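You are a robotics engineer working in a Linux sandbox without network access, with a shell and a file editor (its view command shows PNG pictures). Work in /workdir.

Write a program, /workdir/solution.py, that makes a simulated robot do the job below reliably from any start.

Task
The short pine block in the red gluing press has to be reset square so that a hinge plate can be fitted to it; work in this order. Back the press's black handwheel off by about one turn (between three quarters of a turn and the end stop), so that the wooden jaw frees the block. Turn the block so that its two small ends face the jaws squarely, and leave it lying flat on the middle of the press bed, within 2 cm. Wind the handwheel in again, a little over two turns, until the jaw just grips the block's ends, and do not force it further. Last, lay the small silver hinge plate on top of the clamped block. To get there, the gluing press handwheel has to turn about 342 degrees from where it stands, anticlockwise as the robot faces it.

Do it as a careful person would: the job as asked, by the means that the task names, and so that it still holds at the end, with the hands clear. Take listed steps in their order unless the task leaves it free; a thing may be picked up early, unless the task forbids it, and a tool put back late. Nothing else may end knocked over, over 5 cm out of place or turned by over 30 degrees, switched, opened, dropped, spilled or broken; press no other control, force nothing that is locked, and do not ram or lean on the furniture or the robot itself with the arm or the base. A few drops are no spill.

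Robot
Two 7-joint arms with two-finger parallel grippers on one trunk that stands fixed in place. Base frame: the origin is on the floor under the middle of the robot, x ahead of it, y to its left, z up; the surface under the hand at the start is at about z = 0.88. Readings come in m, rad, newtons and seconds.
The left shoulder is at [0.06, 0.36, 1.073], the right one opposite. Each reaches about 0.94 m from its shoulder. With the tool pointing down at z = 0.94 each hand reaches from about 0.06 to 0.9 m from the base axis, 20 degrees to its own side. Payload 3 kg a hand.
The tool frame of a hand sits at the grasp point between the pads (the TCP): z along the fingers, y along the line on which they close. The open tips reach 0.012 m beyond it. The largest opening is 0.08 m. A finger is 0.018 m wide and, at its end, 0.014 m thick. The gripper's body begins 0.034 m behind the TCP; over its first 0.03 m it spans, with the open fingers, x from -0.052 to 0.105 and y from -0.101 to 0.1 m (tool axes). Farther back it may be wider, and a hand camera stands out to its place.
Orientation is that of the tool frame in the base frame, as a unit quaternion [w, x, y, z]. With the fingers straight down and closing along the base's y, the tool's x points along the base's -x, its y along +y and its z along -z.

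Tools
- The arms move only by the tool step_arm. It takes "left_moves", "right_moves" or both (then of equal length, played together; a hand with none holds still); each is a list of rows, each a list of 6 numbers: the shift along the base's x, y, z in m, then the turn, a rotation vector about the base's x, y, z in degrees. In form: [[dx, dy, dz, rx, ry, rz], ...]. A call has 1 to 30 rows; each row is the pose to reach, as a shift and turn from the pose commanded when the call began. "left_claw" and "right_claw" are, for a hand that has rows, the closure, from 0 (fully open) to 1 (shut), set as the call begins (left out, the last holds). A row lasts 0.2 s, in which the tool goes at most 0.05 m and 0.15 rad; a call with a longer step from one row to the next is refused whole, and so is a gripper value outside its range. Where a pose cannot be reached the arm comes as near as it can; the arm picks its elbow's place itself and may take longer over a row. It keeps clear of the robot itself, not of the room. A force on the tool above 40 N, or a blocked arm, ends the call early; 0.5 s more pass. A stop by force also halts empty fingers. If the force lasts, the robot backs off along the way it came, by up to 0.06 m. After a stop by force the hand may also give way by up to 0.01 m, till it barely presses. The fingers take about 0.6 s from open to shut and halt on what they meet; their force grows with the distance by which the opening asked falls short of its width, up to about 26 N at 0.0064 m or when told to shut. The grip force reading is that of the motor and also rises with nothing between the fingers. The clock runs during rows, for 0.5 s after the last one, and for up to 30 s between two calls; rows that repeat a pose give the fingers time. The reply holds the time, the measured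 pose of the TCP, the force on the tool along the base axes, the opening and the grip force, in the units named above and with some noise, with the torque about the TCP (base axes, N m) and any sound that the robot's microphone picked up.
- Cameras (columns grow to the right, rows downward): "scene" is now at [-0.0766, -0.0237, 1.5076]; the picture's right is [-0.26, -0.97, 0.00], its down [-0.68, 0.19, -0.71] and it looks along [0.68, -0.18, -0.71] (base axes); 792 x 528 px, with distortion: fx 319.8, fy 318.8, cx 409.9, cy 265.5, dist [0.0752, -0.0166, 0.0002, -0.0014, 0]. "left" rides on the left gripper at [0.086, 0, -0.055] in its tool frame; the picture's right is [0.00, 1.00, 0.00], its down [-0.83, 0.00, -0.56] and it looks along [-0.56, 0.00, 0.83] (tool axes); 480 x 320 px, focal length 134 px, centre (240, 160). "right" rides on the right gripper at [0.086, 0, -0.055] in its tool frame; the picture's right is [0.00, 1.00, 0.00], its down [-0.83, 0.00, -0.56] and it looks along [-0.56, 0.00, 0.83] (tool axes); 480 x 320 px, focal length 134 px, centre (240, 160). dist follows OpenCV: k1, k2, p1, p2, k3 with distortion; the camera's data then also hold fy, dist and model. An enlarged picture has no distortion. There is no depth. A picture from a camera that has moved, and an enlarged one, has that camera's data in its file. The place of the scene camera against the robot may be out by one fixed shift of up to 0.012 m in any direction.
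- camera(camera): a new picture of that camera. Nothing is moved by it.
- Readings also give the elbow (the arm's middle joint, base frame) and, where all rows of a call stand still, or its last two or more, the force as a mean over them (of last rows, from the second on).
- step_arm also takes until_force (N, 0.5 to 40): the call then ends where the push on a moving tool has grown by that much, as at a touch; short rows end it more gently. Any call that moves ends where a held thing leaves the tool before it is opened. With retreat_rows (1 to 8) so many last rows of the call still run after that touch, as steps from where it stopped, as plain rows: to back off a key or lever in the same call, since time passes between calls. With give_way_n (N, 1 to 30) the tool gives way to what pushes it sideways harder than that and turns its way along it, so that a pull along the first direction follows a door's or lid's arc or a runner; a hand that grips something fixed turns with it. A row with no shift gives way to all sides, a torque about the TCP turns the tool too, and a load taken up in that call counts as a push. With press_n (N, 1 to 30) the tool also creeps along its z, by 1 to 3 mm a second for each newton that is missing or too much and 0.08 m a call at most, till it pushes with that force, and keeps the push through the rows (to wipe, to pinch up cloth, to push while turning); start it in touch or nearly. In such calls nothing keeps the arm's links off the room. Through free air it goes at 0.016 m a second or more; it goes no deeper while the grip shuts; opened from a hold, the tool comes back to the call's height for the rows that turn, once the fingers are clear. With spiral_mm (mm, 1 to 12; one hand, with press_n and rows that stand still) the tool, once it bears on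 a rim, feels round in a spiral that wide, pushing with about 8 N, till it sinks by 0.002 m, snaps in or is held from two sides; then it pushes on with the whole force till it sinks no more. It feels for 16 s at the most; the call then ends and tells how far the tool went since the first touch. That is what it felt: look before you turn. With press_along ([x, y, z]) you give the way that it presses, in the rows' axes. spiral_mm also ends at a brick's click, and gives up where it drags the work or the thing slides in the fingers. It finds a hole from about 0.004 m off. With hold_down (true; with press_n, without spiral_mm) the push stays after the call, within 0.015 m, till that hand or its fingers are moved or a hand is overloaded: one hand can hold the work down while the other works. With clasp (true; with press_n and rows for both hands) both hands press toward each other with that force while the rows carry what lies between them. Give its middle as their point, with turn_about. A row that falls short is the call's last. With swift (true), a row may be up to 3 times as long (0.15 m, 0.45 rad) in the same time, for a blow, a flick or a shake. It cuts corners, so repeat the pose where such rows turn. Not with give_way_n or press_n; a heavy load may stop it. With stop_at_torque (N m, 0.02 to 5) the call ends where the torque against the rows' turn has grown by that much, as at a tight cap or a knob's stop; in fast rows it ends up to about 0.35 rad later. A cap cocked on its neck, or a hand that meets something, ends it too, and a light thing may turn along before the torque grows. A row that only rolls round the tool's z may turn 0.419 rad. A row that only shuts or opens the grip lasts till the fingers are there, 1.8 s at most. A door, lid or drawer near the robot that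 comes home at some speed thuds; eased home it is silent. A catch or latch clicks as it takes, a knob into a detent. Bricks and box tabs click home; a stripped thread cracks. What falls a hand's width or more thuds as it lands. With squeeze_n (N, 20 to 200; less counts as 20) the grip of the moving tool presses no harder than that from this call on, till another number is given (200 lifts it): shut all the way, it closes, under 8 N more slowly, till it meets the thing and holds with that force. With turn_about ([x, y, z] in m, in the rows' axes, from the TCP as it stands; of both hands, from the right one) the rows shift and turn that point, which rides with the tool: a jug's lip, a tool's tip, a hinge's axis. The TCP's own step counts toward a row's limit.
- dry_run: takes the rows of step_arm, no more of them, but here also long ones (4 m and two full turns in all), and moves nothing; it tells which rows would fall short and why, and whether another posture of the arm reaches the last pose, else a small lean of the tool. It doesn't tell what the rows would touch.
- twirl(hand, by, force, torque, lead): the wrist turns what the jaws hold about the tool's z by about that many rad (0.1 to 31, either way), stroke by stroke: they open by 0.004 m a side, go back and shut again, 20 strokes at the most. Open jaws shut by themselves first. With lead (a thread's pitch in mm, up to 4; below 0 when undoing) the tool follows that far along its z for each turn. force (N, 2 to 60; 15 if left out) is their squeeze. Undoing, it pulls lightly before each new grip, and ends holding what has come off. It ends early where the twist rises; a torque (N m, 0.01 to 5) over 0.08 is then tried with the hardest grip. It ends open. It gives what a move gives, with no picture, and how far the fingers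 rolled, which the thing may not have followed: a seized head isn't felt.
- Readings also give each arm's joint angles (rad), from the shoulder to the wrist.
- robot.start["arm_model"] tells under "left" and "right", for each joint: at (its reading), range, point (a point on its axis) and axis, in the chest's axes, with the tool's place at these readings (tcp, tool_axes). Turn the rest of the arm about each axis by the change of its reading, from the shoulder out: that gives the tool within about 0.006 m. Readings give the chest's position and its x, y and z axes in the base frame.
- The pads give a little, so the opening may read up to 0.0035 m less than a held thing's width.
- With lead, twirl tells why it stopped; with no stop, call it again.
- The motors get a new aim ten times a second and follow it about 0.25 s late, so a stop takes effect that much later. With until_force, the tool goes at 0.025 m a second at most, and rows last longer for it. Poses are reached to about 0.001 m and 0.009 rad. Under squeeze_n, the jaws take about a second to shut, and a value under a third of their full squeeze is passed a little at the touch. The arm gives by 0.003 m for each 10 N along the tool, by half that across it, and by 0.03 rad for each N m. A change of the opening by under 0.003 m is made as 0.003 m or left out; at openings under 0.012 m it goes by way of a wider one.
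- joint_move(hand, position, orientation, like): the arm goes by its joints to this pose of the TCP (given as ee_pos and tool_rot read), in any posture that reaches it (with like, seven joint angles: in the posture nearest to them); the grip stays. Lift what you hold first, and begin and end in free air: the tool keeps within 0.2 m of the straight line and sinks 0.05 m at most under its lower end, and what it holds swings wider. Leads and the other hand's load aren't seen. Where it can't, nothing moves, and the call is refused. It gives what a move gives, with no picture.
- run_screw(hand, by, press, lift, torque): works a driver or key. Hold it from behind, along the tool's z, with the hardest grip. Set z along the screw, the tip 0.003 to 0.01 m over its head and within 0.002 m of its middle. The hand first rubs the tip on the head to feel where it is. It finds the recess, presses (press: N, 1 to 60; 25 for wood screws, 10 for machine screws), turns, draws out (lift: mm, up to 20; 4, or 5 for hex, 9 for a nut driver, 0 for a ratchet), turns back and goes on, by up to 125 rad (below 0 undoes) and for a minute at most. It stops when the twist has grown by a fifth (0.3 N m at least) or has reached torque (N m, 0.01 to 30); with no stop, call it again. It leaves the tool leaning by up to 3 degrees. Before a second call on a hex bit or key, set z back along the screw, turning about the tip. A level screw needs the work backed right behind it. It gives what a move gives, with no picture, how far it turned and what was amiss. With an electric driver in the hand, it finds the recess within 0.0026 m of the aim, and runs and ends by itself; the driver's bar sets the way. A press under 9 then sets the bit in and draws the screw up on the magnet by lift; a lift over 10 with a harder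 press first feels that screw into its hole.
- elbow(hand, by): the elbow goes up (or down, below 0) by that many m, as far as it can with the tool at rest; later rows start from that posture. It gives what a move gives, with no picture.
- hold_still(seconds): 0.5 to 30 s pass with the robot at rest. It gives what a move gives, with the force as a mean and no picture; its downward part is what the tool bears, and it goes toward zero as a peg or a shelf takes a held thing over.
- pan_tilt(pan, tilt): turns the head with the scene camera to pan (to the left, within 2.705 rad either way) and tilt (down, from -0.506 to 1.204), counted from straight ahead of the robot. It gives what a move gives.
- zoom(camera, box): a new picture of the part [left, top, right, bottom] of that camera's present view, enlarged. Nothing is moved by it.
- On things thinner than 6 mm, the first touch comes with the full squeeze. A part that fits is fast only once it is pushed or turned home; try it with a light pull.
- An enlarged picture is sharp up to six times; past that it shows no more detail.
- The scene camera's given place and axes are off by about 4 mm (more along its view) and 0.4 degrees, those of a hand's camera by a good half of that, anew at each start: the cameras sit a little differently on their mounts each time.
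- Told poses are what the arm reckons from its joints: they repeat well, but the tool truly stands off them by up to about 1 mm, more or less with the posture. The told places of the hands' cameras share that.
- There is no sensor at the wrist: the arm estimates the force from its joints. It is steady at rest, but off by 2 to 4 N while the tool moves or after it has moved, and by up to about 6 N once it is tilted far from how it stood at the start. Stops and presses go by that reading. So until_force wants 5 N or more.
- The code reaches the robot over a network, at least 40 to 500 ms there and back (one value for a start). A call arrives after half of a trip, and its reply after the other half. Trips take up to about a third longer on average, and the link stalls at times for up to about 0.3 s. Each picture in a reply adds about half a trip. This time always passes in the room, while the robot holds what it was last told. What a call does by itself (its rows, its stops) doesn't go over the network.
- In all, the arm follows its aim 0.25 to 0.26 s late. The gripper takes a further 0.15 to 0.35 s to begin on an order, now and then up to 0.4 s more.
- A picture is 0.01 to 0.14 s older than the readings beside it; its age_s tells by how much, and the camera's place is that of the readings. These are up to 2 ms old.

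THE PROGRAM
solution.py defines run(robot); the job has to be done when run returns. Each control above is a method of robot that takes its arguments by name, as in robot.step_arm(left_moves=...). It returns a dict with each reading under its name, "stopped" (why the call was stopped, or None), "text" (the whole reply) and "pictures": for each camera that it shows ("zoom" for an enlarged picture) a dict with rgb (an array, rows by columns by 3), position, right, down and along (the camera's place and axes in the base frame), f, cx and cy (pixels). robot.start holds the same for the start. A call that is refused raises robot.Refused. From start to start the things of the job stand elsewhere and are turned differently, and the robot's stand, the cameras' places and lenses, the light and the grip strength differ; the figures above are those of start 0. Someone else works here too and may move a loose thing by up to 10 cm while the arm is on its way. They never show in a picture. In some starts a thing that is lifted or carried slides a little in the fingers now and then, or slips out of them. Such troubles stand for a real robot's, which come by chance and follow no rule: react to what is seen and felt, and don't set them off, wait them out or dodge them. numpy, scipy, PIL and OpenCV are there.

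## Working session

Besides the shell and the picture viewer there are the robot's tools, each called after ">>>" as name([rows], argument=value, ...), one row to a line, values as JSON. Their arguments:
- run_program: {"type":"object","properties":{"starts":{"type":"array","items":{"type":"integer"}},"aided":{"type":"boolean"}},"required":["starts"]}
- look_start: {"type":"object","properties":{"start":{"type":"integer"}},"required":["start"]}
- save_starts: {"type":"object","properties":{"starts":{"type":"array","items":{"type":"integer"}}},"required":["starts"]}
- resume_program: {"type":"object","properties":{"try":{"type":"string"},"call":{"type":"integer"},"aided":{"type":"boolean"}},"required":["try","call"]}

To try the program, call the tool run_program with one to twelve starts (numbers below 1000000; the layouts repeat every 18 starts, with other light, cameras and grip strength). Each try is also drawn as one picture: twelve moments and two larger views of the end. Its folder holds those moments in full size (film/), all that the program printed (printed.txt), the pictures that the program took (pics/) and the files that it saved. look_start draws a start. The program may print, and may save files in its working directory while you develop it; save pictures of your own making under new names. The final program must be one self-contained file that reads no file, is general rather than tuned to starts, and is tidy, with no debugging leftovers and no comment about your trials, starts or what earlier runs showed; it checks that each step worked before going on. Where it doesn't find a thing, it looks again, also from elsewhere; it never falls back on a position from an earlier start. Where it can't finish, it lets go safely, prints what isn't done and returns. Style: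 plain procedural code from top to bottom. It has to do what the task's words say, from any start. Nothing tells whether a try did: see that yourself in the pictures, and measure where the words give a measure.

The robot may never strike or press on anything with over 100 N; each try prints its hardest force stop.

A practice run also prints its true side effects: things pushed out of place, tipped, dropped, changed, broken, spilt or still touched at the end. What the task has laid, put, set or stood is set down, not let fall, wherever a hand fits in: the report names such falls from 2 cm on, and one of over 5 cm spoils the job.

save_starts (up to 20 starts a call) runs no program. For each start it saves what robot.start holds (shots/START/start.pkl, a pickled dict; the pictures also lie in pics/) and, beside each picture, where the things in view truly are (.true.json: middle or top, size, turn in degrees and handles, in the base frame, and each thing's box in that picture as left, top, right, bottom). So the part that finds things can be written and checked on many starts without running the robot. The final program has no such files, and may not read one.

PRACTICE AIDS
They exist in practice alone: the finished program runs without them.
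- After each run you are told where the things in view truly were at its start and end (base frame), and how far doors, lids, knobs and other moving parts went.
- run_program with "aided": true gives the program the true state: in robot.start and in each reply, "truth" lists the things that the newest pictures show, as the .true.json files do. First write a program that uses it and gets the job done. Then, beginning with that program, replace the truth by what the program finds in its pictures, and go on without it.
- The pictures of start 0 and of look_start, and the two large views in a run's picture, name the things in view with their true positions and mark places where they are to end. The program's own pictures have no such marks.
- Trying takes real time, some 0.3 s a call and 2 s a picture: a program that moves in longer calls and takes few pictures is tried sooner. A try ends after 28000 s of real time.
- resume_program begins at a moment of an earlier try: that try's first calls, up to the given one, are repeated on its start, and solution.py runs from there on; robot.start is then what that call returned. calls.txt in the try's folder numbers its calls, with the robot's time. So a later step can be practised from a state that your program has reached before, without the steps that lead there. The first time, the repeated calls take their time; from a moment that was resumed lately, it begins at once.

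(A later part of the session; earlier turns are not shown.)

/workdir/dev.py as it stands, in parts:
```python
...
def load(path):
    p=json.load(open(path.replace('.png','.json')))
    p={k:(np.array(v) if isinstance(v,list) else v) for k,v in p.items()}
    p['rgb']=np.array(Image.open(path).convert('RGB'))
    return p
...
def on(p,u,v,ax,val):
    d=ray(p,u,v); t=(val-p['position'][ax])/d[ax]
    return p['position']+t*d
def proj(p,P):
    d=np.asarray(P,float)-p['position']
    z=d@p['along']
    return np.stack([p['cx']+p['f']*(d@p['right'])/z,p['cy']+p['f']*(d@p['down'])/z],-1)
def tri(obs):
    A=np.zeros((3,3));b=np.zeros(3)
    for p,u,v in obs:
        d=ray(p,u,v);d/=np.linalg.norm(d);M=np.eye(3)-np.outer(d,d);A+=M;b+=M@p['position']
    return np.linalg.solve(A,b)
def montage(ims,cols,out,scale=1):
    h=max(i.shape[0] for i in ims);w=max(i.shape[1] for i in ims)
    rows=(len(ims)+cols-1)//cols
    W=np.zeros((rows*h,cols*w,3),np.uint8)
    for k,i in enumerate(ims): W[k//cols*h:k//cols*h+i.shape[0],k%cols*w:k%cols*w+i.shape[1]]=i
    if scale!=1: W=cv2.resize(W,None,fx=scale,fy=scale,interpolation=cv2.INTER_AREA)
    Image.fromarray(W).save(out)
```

>>> run_program(starts=[0])

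```text
start 0: the program ran to its end; ended at 40 s after 29 calls; force stops 0; side effects: none; picture: runs/009_start0/film.png
truly, at the start (base frame, m): gluing press handwheel middle [0.278, -0.107, 0.952], turned to 432.0 degrees (shut 0.0, open 1080.0); pine offcut middle [0.568, -0.055, 0.916], turned 26.0 degrees; gluing press bed top [0.563, -0.1, 0.9], turned -90.0 degrees; hinge plate middle [0.56, 0.034, 0.885], turned -105.0 degrees; compressor gauge needle middle [0.732, 0.149, 1.131], turned to -0.0 degrees (shut 0.0, open 270.0); compressor switch middle [0.748, 0.05, 1.08], turned to -7.0 degrees (shut -7.0, open 7.0); compressor regulator middle [0.74, 0.005, 1.13], turned to -0.0 degrees (shut 0.0, open 180.0); back right screw middle [0.59, 0.239, 0.967], turned to 1800.0 degrees (shut 0.0, open 1800.0); compressor drain valve middle [0.715, 0.153, 0.935], turned to -0.0 degrees (shut 0.0, open 90.0); compressor relief pull middle [0.712, -0.07, 1.01], slid to -0.0 (shut 0.0, open 0.008); thick packers drawer middle [0.845, 0.033, 1.226], slid to -0.0 (shut 0.0, open 0.13); glue pot switch middle [0.596, -0.518, 0.906], turned to -7.0 degrees (shut -7.0, open 7.0); coach screws drawer middle [0.845, 0.033, 1.307], slid to 0.0 (shut 0.0, open 0.13); compressor fan middle [0.825, -0.096, 1.12], turned to 0.0 degrees (shut 0.0, open 360.0); cork sanding block middle [0.507, 0.15, 0.896], turned 8.0 degrees; steel knobs drawer middle [0.845, 0.305, 1.226], slid to 0.0 (shut 0.0, open 0.13)
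truly, at the end (base frame, m): gluing press handwheel middle [0.278, -0.107, 0.952], turned to 432.0 degrees (shut 0.0, open 1080.0); pine offcut middle [0.568, -0.055, 0.916], turned 26.0 degrees; gluing press bed top [0.563, -0.1, 0.9], turned -90.0 degrees; hinge plate middle [0.56, 0.034, 0.885], turned -105.0 degrees; gluing press jaw middle [0.503, -0.1, 0.922], slid to 0.012 (shut 0.0, open 0.03); compressor relief pull middle [0.712, -0.07, 1.01], slid to -0.0 (shut 0.0, open 0.008); front right screw middle [0.47, 0.239, 0.982], turned to 0.0 degrees (shut 0.0, open 1800.0); front right screw thread middle [0.47, 0.239, 0.962], slid to 0.0 (shut 0.0, open 0.015); glue pot switch middle [0.596, -0.518, 0.906], turned to -7.0 degrees (shut -7.0, open 7.0); compressor regulator middle [0.74, 0.005, 1.13], turned to -0.0 degrees (shut 0.0, open 180.0); glue pot cord middle [0.855, -0.331, 0.916]; compressor switch middle [0.748, 0.05, 1.08], turned to -7.0 degrees (shut -7.0, open 7.0); glue pot plug middle [0.913, -0.27, 1.059], turned -90.0 degrees; drill driver direction switch middle [0.811, 0.427, 1.116], turned to 7.0 degrees (shut -7.0, open 7.0); odd fixings drawer middle [0.845, -0.103, 1.226], slid to 0.0 (shut 0.0, open 0.13); glue brush middle [0.408, -0.562, 0.887], turned 80.0 degrees
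truly, parts that move: gluing press handwheel turns from 0 (shut) to 1080 (open) degrees: 432 at the start, 432 to 432 on the way, 432 at the end; compressor gauge needle turns from 0 (shut) to 270 (open) degrees: -0 at the start, -0 to -0 on the way, -0 at the end; compressor switch turns from -7 (shut) to 7 (open) degrees: -7 at the start, -7 to -7 on the way, -7 at the end; compressor regulator turns from 0 (shut) to 180 (open) degrees: -0 at the start, -0 to -0 on the way, -0 at the end; back right screw turns from 0 (shut) to 1800 (open) degrees: 1800 at the start, 1800 to 1800 on the way, 1800 at the end; compressor drain valve turns from 0 (shut) to 90 (open) degrees: -0 at the start, -0 to -0 on the way, -0 at the end; compressor relief pull slides from 0 (shut) to 8 (open) mm: -0 at the start, -0 to -0 on the way, -0 at the end; thick packers drawer slides from 0 (shut) to 130 (open) mm: -0 at the start, -0 to -0 on the way, -0 at the end
```

```bash
cd /workdir; python3 -c "
from dev import *
out=pickle.load(open('runs/009_start0/hand.pkl','rb'))
ims=[]
for k,(z,(p,r)) in out.items():
    A=r.as_matrix();im=z['rgb'].copy()
    ax=A[:,0] if k!=1 else A[:,0]
    lat=A[:,1] if abs(A[:,1]@z['along'])<0.5 else A[:,0]
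    for a in np.arange(-0.12,0.121,0.02):
        for b in np.arange(-0.16,0.021,0.02):
            u,v=proj(z,p+a*lat+b*A[:,2]);cv2.circle(im,(int(u),int(v)),3 if abs(a)<1e-6 or abs(b)<1e-6 else 2,(255,0,0) if a>1e-6 else (0,200,0),-1)
    ims.append(im[:,100:700])
montage(ims,3,'v/z.png')
fs=sorted(glob.glob('runs/009_start0/pics/*zoom.png'))[3:]
montage([cv2.resize(load(f)['rgb'],(660,440),interpolation=cv2.INTER_CUBIC) for f in fs],3,'v/z2.png')
"
```

```text
(no output)
```

View /workdir/v/z.png

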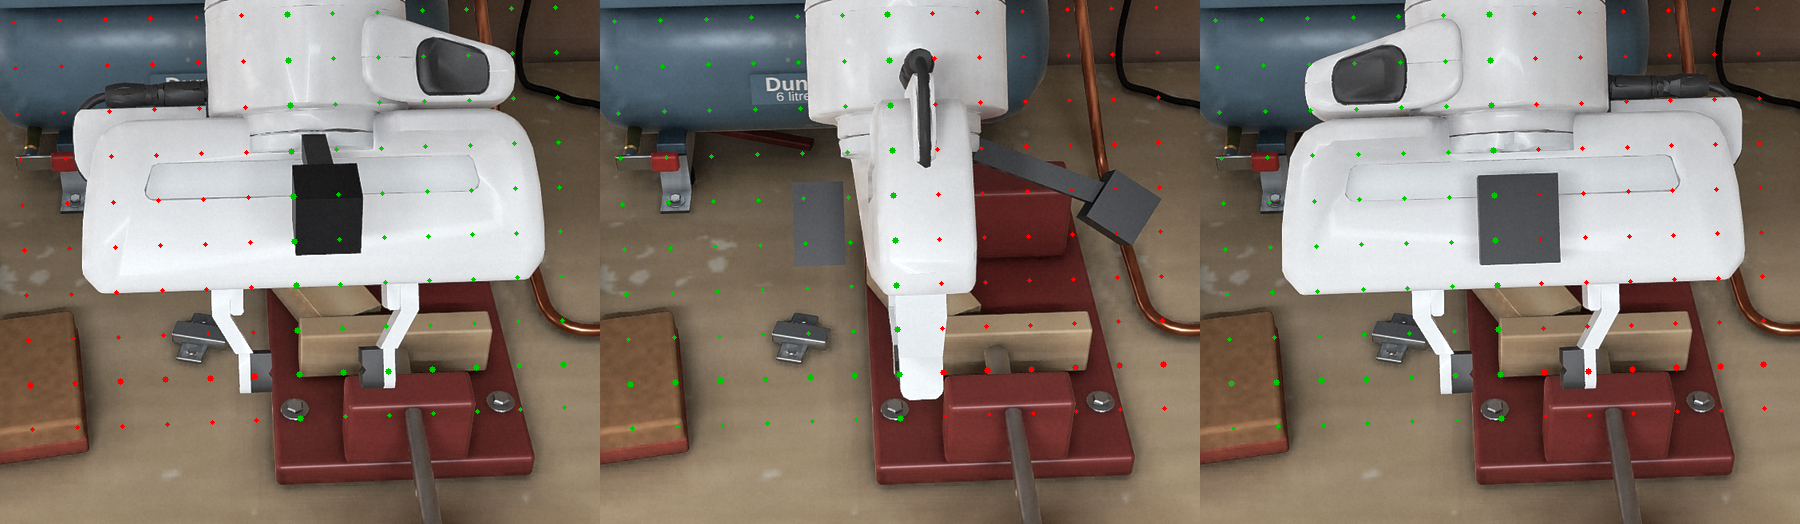

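View /workdir/v/z2.png

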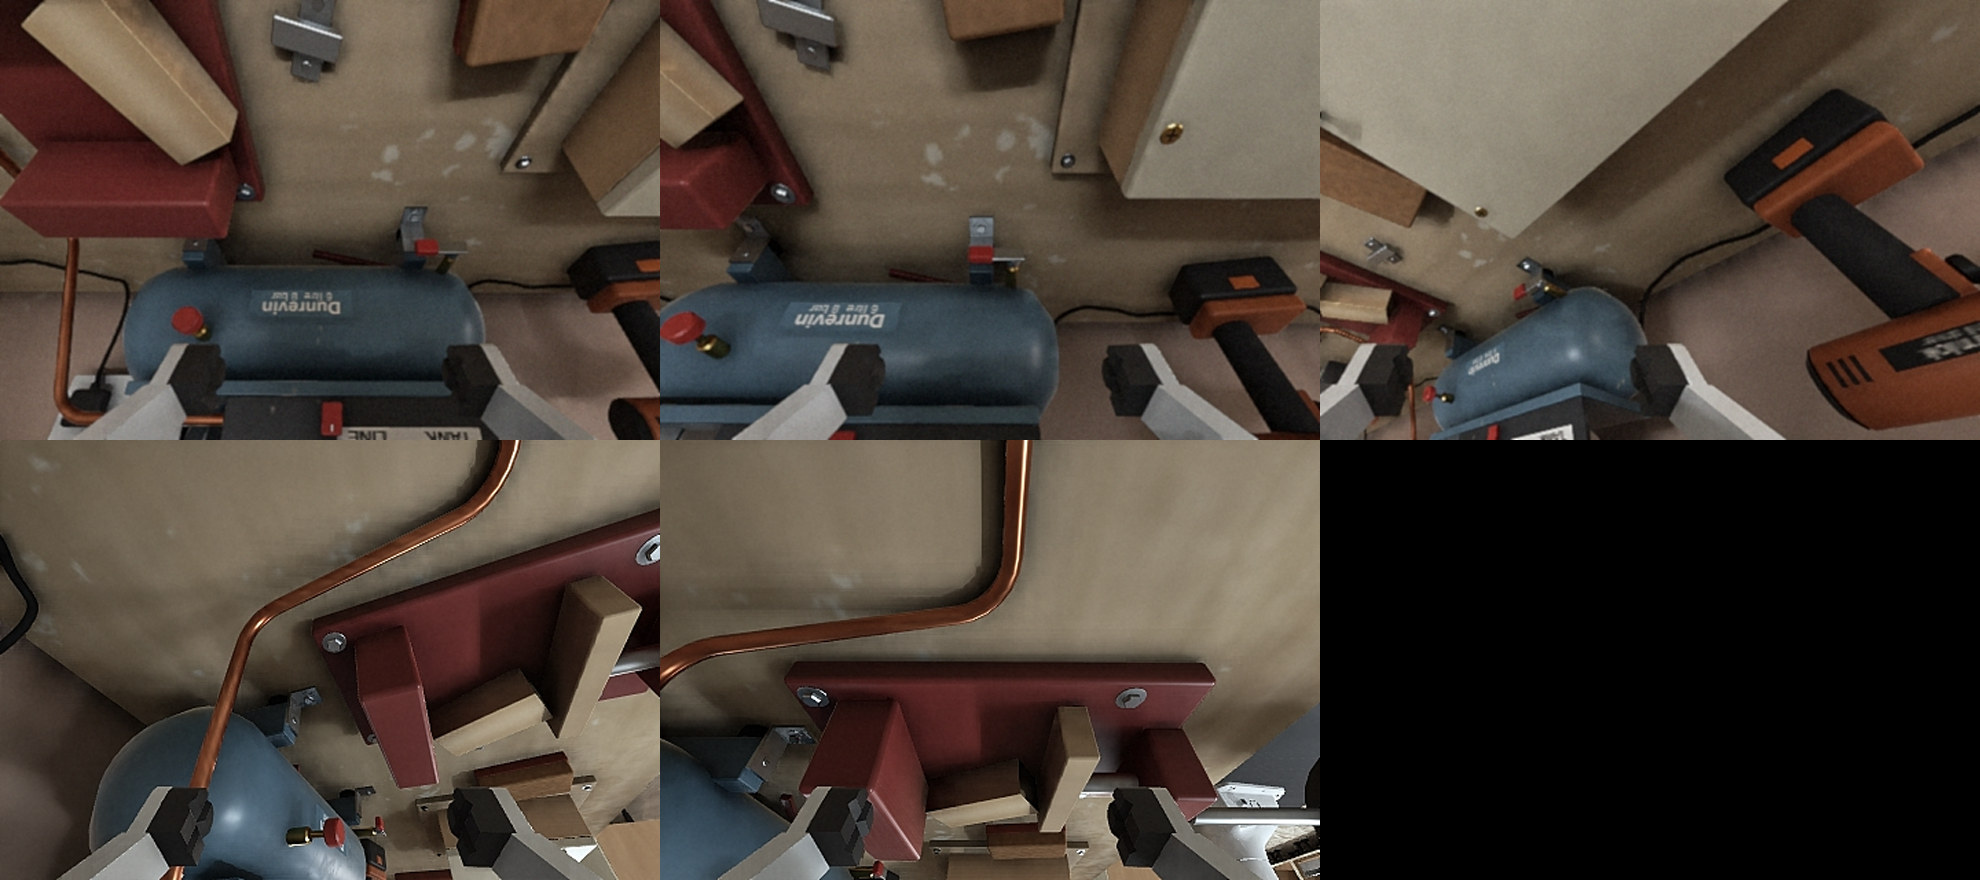

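```bash
cd /workdir
cat > vis.py <<'EOF'
import itertools
import cv2
import numpy as np
from scipy.optimize import least_squares
from scipy.spatial.transform import Rotation


def project(pic, points):
    """Pixel (column, row) and depth of points of the base frame."""
    d = np.asarray(points, float) - pic["position"]
    depth = np.maximum(d @ pic["along"], 1e-3)
    x, y = d @ pic["right"] / depth, d @ pic["down"] / depth
    if "dist" in pic:
        k1, k2, p1, p2, _ = pic["dist"]
        r2 = np.minimum(x * x + y * y, 3.0)
        gain = 1 + k1 * r2 + k2 * r2 * r2
        x, y = (x * gain + 2 * p1 * x * y + p2 * (r2 + 2 * x * x),
                y * gain + 2 * p2 * x * y + p1 * (r2 + 2 * y * y))
    pixels = np.stack([pic["cx"] + pic["f"] * x, pic["cy"] + pic.get("fy", pic["f"]) * y], -1)
    return pixels - 0.5, depth


def sample(image, pixels):
    pixels = pixels.astype(np.float32)
    return cv2.remap(image, pixels[..., 0], pixels[..., 1], cv2.INTER_LINEAR, borderMode=cv2.BORDER_REPLICATE)


def in_view(pic, points, rim=2):
    pixels, depth = project(pic, points)
    rows, cols = pic["rgb"].shape[:2]
    seen = (depth > 0.02) & (pixels > rim).all(-1) & (pixels < [cols - rim, rows - rim]).all(-1)
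    if pic.get("hand"):
        seen &= pixels[..., 1] < pic["cy"] + 0.25 * pic["f"]
    return seen


def log_image(pic, blur=1.0):
    return np.log(cv2.GaussianBlur(pic["rgb"].astype(np.float32), (0, 0), blur) + 12)


def spin(yaw):
    c, s = np.cos(yaw), np.sin(yaw)
    return np.array([[c, -s, 0], [s, c, 0], [0, 0, 1]])


def placed(pose, parts):
    """Boxes (x0, x1, y0, y1, z0, z1) of a thing at pose (x, y, z, yaw) as rows of middle, size and yaw."""
    parts = np.array(parts, float).reshape(-1, 3, 2)
    middle = parts.mean(2) @ spin(pose[3]).T + pose[:3]
    return np.c_[middle, parts[..., 1] - parts[..., 0], np.full(len(parts), pose[3])]


def hidden(eye, points, boxes):
    blocked = np.zeros(len(points), bool)
    for box in boxes:
        start = (eye - box[:3]) @ spin(box[6])
        way = (points - eye) @ spin(box[6]) + 1e-12
        half = box[3:6] / 2 - 0.0004
        a, b = (-half - start) / way, (half - start) / way
        enter, leave = np.minimum(a, b).max(1), np.maximum(a, b).min(1)
        blocked |= (enter < leave) & (enter < 1) & (leave > 0)
    return blocked


def edge_marks(boxes, spacing):
    """Marks along the edges of boxes: the box's number, the place in it (-0.5 to 0.5) and the edge's axis."""
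    marks = []
    for number, box in enumerate(boxes):
        for axis in range(3):
            count = int(box[3 + axis] / spacing)
            for a, b, i in itertools.product((-0.5, 0.5), (-0.5, 0.5), range(1, count)):
                marks.append([number, *np.roll([i / count - 0.5, a, b], axis), *np.eye(3)[axis]])
    return np.array(marks)


def edge_points(boxes, marks):
    box = boxes[marks[:, 0].astype(int)]
    c, s = np.cos(box[:, 6]), np.sin(box[:, 6])
    turned = [np.c_[c * v[:, 0] - s * v[:, 1], s * v[:, 0] + c * v[:, 1], v[:, 2]]
              for v in (marks[:, 1:4] * box[:, 3:6], marks[:, 4:7])]
    return box[:, :3] + turned[0], turned[1]


def find_edges(pic, image, points, ways, reach):
    """For each model point, the strongest nearby edge in the picture: its pixel, normal, strength, m per pixel."""
    pixels, depth = project(pic, points)
    tangent = project(pic, points + 0.001 * ways)[0] - pixels
    normal = tangent[:, ::-1] * [-1, 1] / (np.linalg.norm(tangent, axis=1, keepdims=True) + 1e-9)
    scale = depth / pic["f"]
    span = np.maximum(reach / scale, 1.5)
    steps = np.linspace(-1, 1, 33)
    line = pixels[:, None] + (span[:, None] * steps)[..., None] * normal[:, None]
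    slope = np.linalg.norm(sample(image, line + normal[:, None]) - sample(image, line - normal[:, None]), axis=2)
    peak = np.zeros_like(slope)
    peak[:, 1:-1] = slope[:, 1:-1] * (slope[:, 1:-1] >= np.maximum(slope[:, :-2], slope[:, 2:]))
    best = (peak * np.exp(-steps ** 2)).argmax(1)
    index = np.arange(len(points))
    return line[index, best], normal, peak[index, best], scale
EOF
cat > cal.py <<'EOF'
from dev import load, montage, glob
from vis import *
np.set_printoptions(precision=4,suppress=True,linewidth=200)
fs=['runs/002_start0/pics/009_zoom.png']+['runs/003_start0/pics/%03d_zoom.png'%i for i in (16,19,23,26)]+sorted(glob.glob('runs/009_start0/pics/*zoom.png'))[-2:]
pics=[dict(load(f),hand=True) for f in fs]
def model(x):
    bx0,bx1,bw,nx0,nx1,nw,nh,wx0,wx1,ww,wh,fx0,fx1,fw,fh=x[3:18]
    B=placed(np.array([0,-0.1,0.88,0]),[(bx0,bx1,-bw,bw,0,0.02),(nx0,nx1,-nw,nw,0.02,nh),(wx0,wx1,-ww,ww,0.0205,wh),(fx0,fx1,-fw,fw,0.02,fh)])
    K=placed(np.array([0.5677,-0.055,0.9,np.radians(26)]),[(-.045,.045,-.022,.022,0,.032)])
    return np.r_[B,K]
x=np.r_[0,0,0,.415,.685,.085,.415,.445,.04,.078,.495,.515,.065,.065,.62,.655,.075,.083,0,0,0]
def shifted(p,x):
    q=dict(p);A=np.stack([p['right'],p['down'],p['along']],1);Q=Rotation.from_rotvec(A@x[18:21]).as_matrix()
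    q['position']=p['position']+A@x[:3]
    for k in ('right','down','along'): q[k]=Q@p[k]
    return q
ims=[log_image(p) for p in pics]
x0=x.copy()
for reach in (.006,.005,.004,.003,.002,.0015,.0015):
    B=model(x);marks=edge_marks(B,0.004);P,W=edge_points(B,marks);obs=[]
    for p,im in zip(pics,ims):
        q=shifted(p,x);ok=in_view(q,P)&~hidden(q['position'],P,B)
        px,n,s,sc=find_edges(q,im,P[ok],W[ok],reach);obs.append((p,ok,px,n,np.clip(s/0.3,0,1),sc))
    def res(x):
        P,_=edge_points(model(x),marks)
        return np.concatenate([((project(shifted(p,x),P[ok])[0]-px)*n).sum(1)*sc*w/0.0007 for p,ok,px,n,w,sc in obs]+[(x-x0)/0.01])
    r=least_squares(res,x,loss='cauchy',x_scale=0.001);x=r.x
print(x,np.median(abs(r.fun)))
out=[]
for p in pics:
    q=shifted(p,x);B=model(x);P,_=edge_points(B,edge_marks(B,0.004));ok=in_view(q,P)&~hidden(q['position'],P,B)
    im=cv2.resize(p['rgb'],None,fx=1.3,fy=1.3)
    for u,v in (project(q,P[ok])[0]+.5)*1.3-.5: cv2.circle(im,(int(round(u)),int(round(v))),1,(0,255,0),-1)
    out.append(im)
montage([out[i] for i in (0,1,2,3,5,6)],3,'v/z.png')
from dev import tri,on
P=[load(f) for f in sorted(glob.glob('runs/009_start0/pics/*zoom.png'))[3:]]
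P[3:]=[shifted(p,x) for p in P[3:]]
def o(u,v):
    k=int(v//440)*3+int(u//660); return (P[k],(u%660+.5)*480/660,(v%440+.5)*480/660)
def T(n,*pts): print(n,tri([o(*p) for p in pts]))
def O(n,p,ax,val): print(n,on(*o(*p),ax,val))
T('relief',(187,320),(682,325),(1428,395));T('relief root',(203,333),(714,347),(1448,397))
T('valve',(417,246),(970,255),(1517,293));T('valve end',(467,252),(1024,259));T('foot',(405,208),(969,217),(1517,263));T('boxbase',(502,171),(1053,173));T('boxtop',(605,215),(1127,196),(1515,237))
T('shelf',(471,383),(1039,405),(1580,384))
for p in [(300,266),(860,283)]: print('tank low ray',[on(*o(*p),0,xx) for xx in (.74,.78)])
for p in [(253,765),(300,830),(103,770),(160,720),(217,706)]: print('tank r', [on(*o(*p),1,yy) for yy in (-.1,)])
for p in [(510,460),(480,510),(265,620),(1018,500),(1000,600),(720,645)]: O('pipe',p,2,.888)
T('pipe up',(70,380),(203,785))
EOF
python3 cal.py
```

```text
[-0.0003  0.0033  0.0037  0.4226  0.6889  0.0837  0.4227  0.4485  0.0391  0.0782  0.4968  0.5165  0.0646  0.0619  0.6223  0.6599  0.0692  0.0843  0.0066 -0.0053  0.0008] 0.4255423102448477
relief [ 0.7111 -0.0662  1.0099]
relief root [ 0.7441 -0.0654  1.0093]
valve [0.7167 0.1349 0.9328]
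valve end [0.7142 0.1814 0.9404]
foot [0.7198 0.1313 0.8792]
boxbase [0.6641 0.2057 0.886 ]
boxtop [0.6312 0.2342 0.9643]
shelf [0.7612 0.1833 1.0484]
tank low ray [array([0.74  , 0.0205, 0.9411]), array([0.78  , 0.0159, 0.9177])]
tank low ray [array([0.74  , 0.0329, 0.948 ]), array([0.78  , 0.0112, 0.9181])]
tank r [array([ 0.7804, -0.1   ,  0.9529])]
tank r [array([ 0.7274, -0.1   ,  1.017 ])]
tank r [array([ 0.9931, -0.1   ,  0.9194])]
tank r [array([ 0.9361, -0.1   ,  0.8588])]
tank r [array([ 0.8485, -0.1   ,  0.8607])]
pipe [ 0.5505 -0.2409  0.888 ]
pipe [ 0.5651 -0.2215  0.888 ]
pipe [ 0.7226 -0.199   0.888 ]
pipe [ 0.5494 -0.2745  0.888 ]
pipe [ 0.5556 -0.2301  0.888 ]
pipe [ 0.7232 -0.2004  0.888 ]
pipe up [ 0.7517 -0.1832  1.0333]
```

View /workdir/v/z.png

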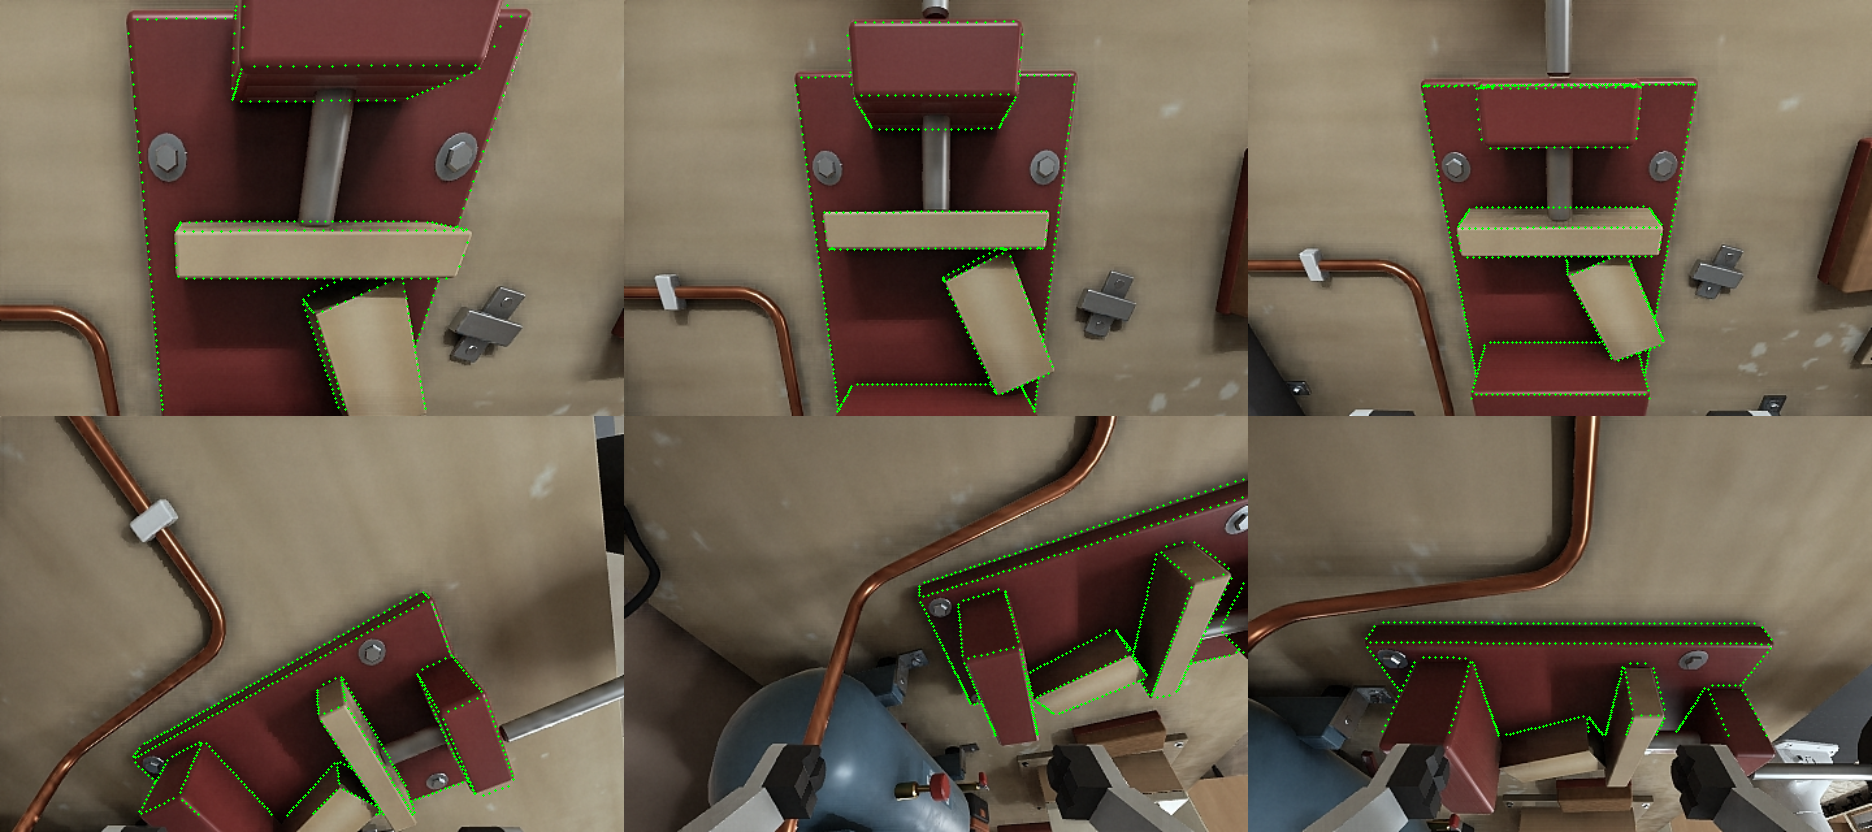

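```bash
cd /workdir
cat > plan.py <<'EOF'
from vis import *
FIXTURES = [(-0.143, 0.128, -0.085, 0.085, 0, 0.02), (-0.143, -0.112, -0.04, 0.04, 0, 0.08), (0.0575, 0.098, -0.07, 0.07, 0, 0.085),
  (-0.052,-0.032,-0.065,0.065,0,0.063),(-0.033,0.058,-0.022,0.022,0,0.052),
  (-0.28,-0.05,-0.007,0.007,0.063,0.077),(-0.36,-0.275,-0.058,0.058,0.012,0.128),
  (-0.102,-0.084,-0.08,0.08,0,0.026),(0.104,0.122,-0.08,0.08,0,0.026),
  (0.172,0.35,-0.05,0.33,0.05,0.3),(0.185,0.35,-0.1,0.5,0.29,0.7),(0.143,0.18,0.018,0.045,0.117,0.143),(0.147,0.2,0.225,0.288,0.044,0.066),
  (0.155,0.3,0.227,0.253,0,0.008),(0.18,0.3,0.225,0.255,0,0.06),(0.155,0.3,0.0,0.06,0,0.008),(0.18,0.3,0.0,0.06,0,0.06),
  (-0.163,0.103,0.302,0.64,0,0.01),(-0.134,0.07,0.33,0.61,0,0.087),(-0.1,-0.085,0.332,0.346,0,0.104),
  (-0.02,0.19,-0.135,-0.09,0,0.015),(-0.022,0.0,-0.7,-0.11,0,0.018),(0.16,0.2,-0.11,-0.07,0,0.2),(0.03,0.18,-0.46,-0.3,0,0.12)]
def box_points(parts, spacing=0.009):
    pts=[]
    for p in parts:
        ax=[np.linspace(p[2*i],p[2*i+1],2+int((p[2*i+1]-p[2*i])/spacing)) for i in range(3)]
        g=np.stack(np.meshgrid(*ax,indexing='ij'),-1)
        m=np.ones(g.shape[:3],bool);m[1:-1,1:-1,1:-1]=False
        pts.append(g[m])
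    return np.concatenate(pts)
BODY=box_points([(-0.027,0.027,-0.103,0.103,-0.11,-0.034),(-0.052,-0.03,-0.018,0.018,-0.085,-0.043),(0.03,0.105,-0.016,0.016,-0.095,-0.05),(-0.05,0.05,-0.05,0.05,-0.28,-0.11),(-0.03,0.03,-0.1,-0.05,-0.15,-0.11)],0.016)
def hand_points(gap):
    f=box_points([(-0.009,0.009,gap/2,gap/2+0.014,-0.012,0.012),(-0.012,0.012,gap/2+0.008,gap/2+0.027,-0.034,-0.018)])
    return np.r_[f,f*[1,-1,1],BODY]
def downward(yaw,tilt=0.0):
    return Rotation.from_euler('ZY',[yaw,np.pi-tilt])
def clearance(points,boxes):
    best=1.0
    for b in boxes:
        d=np.maximum(abs((points-b[:3])@spin(b[6]))-b[3:6]/2,0)
        best=min(best,np.sqrt((d*d).sum(1).min()))
    return best
if __name__=='__main__':
    import json
    rng=np.random.default_rng(0)
    L=[]
    for s in range(18):
        T={}
        for c in ['scene','left','right']:
            for t in json.load(open(f'shots/{s}/pics/000_{c}.true.json'))['things']: T.setdefault(t['name'],t)
        bed=np.array(T['gluing press bed']['top'])-[0,0,.02]
        cork=T.get('cork sanding block',{'centre':{1:[.455,.12,.896],9:[.45,.15,.896]}.get(s)})
        L.append((np.array(T['hinge plate']['centre'])-bed,np.radians(T['hinge plate']['yaw']),np.array(cork['centre'])-bed))
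    PL=box_points([(-.021,.021,-.008,.008,0,.01),(-.009,.009,-.025,.025,0,.004)])
    def plans(p,yaw,obs):
        out=[]
        for name,turn,gap,h in (('ends',np.pi/2,0.054,0.0015),('sides',0,0.028,0.0045)):
            H=hand_points(gap)
            for flip in (0,np.pi):
                for tilt in np.radians([0,10,-10,20,-20,30,-30]):
                    y=yaw+turn+flip;o=downward(y,tilt);A=o.as_matrix()
                    tcp=np.array([p[0],p[1],h+0.012*np.cos(tilt)+0.009*abs(np.sin(tilt))])
                    pts=H@A.T+tcp
                    c=min(clearance(pts,obs),pts[-len(BODY):,2].min())
                    if c>0.002: c=min([c]+[clearance(pts-d*A[:,2],obs) for d in (0.04,0.08)])
                    out.append((round(c*1000,1),name,int(round((np.degrees(y)+180)%360-180)),int(round(np.degrees(tilt)))))
        return out
    for s,(p,yaw,c) in enumerate(L):
        obs=np.r_[placed(np.zeros(4),FIXTURES),placed(np.r_[c[:2],0,np.radians(8)],[(-.056,.056,-.033,.033,0,.032)])]
        P=plans(p,yaw,obs);ok=sorted([q for q in P if q[0]>=4],key=lambda q:(abs(q[3]),-q[0]))
        print(s,p[:2].round(3),ok[:4] if ok else ('NONE',max(P)))
    from collections import Counter
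    C=Counter()
    for k in range(300):
        p,yaw,c=L[k%18];a=rng.uniform(0,7);p=p+rng.uniform(.03,.1)*np.array([np.cos(a),np.sin(a),0]);yaw=yaw+rng.normal()*.3
        obs=np.r_[placed(np.zeros(4),FIXTURES),placed(np.r_[c[:2],0,np.radians(8)],[(-.056,.056,-.033,.033,0,.032)])]
        if clearance(PL@spin(yaw).T+[p[0],p[1],0],obs)<0.008 or p[0]<-0.235: continue
        ok=[abs(q[3]) for q in plans(p,yaw,obs) if q[0]>=4]
        C[min(ok) if ok else 'none']+=1
    print(C)
EOF
time python3 plan.py
```

```text
0 [-0.003  0.134] [(np.float64(11.3), 'sides', -105, 0), (np.float64(17.4), 'sides', -105, 10), (np.float64(17.4), 'sides', 75, -10), (np.float64(17.7), 'sides', 75, -20)]
1 [0.046 0.187] [(np.float64(14.3), 'ends', 11, 0), (np.float64(5.0), 'sides', -79, 0), (np.float64(5.0), 'sides', 101, 0), (np.float64(14.5), 'ends', 11, -10)]
2 [-0.012  0.228] [(np.float64(15.6), 'ends', 106, 0), (np.float64(16.1), 'ends', 106, 10), (np.float64(11.7), 'ends', 106, -10), (np.float64(6.5), 'ends', -74, -10)]
3 [0.079 0.145] ('NONE', (np.float64(0.0), 'sides', 25, 30))
4 [-0.089  0.131] [(np.float64(7.4), 'sides', -118, 0), (np.float64(12.3), 'sides', -118, 10), (np.float64(5.4), 'sides', 62, -10), (np.float64(10.1), 'sides', 62, -20)]
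5 [0.042 0.178] [(np.float64(27.5), 'ends', -31, 0), (np.float64(27.5), 'ends', 149, 0), (np.float64(18.5), 'sides', -121, 0), (np.float64(18.5), 'sides', 59, 0)]
6 [-0.102 -0.108] ('NONE', (np.float64(1.6), 'sides', 110, 20))
7 [0.131 0.201] ('NONE', (np.float64(0.0), 'sides', 142, 30))
8 [-0.225  0.125] [(np.float64(14.3), 'ends', -128, 0), (np.float64(13.9), 'ends', -128, 10), (np.float64(11.5), 'ends', -128, -10), (np.float64(4.0), 'ends', 52, -20)]
9 [-0.186  0.165] [(np.float64(25.9), 'sides', -91, 0), (np.float64(25.9), 'sides', 89, 0), (np.float64(7.8), 'ends', -1, 0), (np.float64(7.8), 'ends', 179, 0)]
10 [0.091 0.194] ('NONE', (np.float64(0.0), 'sides', 140, 30))
11 [0.104 0.262] ('NONE', (np.float64(0.0), 'sides', 54, 30))
12 [0.042 0.178] [(np.float64(9.1), 'ends', -79, 0), (np.float64(6.9), 'sides', 11, 0), (np.float64(6.9), 'sides', -169, 0), (np.float64(4.0), 'ends', 101, 0)]
13 [0.118 0.199] ('NONE', (np.float64(0.0), 'sides', 52, 30))
14 [0.072 0.178] ('NONE', (np.float64(2.7), 'ends', 7, 30))
15 [0.088 0.125] ('NONE', (np.float64(0.0), 'sides', 18, 30))
16 [-0.048  0.109] ('NONE', (np.float64(0.9), 'sides', 119, -10))
17 [0.111 0.229] ('NONE', (np.float64(1.9), 'sides', -6, 10))
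Counter({0: 90, 'none': 70, 20: 9, 10: 8, 30: 2})
real	0m14.951s
user	0m14.284s
sys	0m0.244s
```

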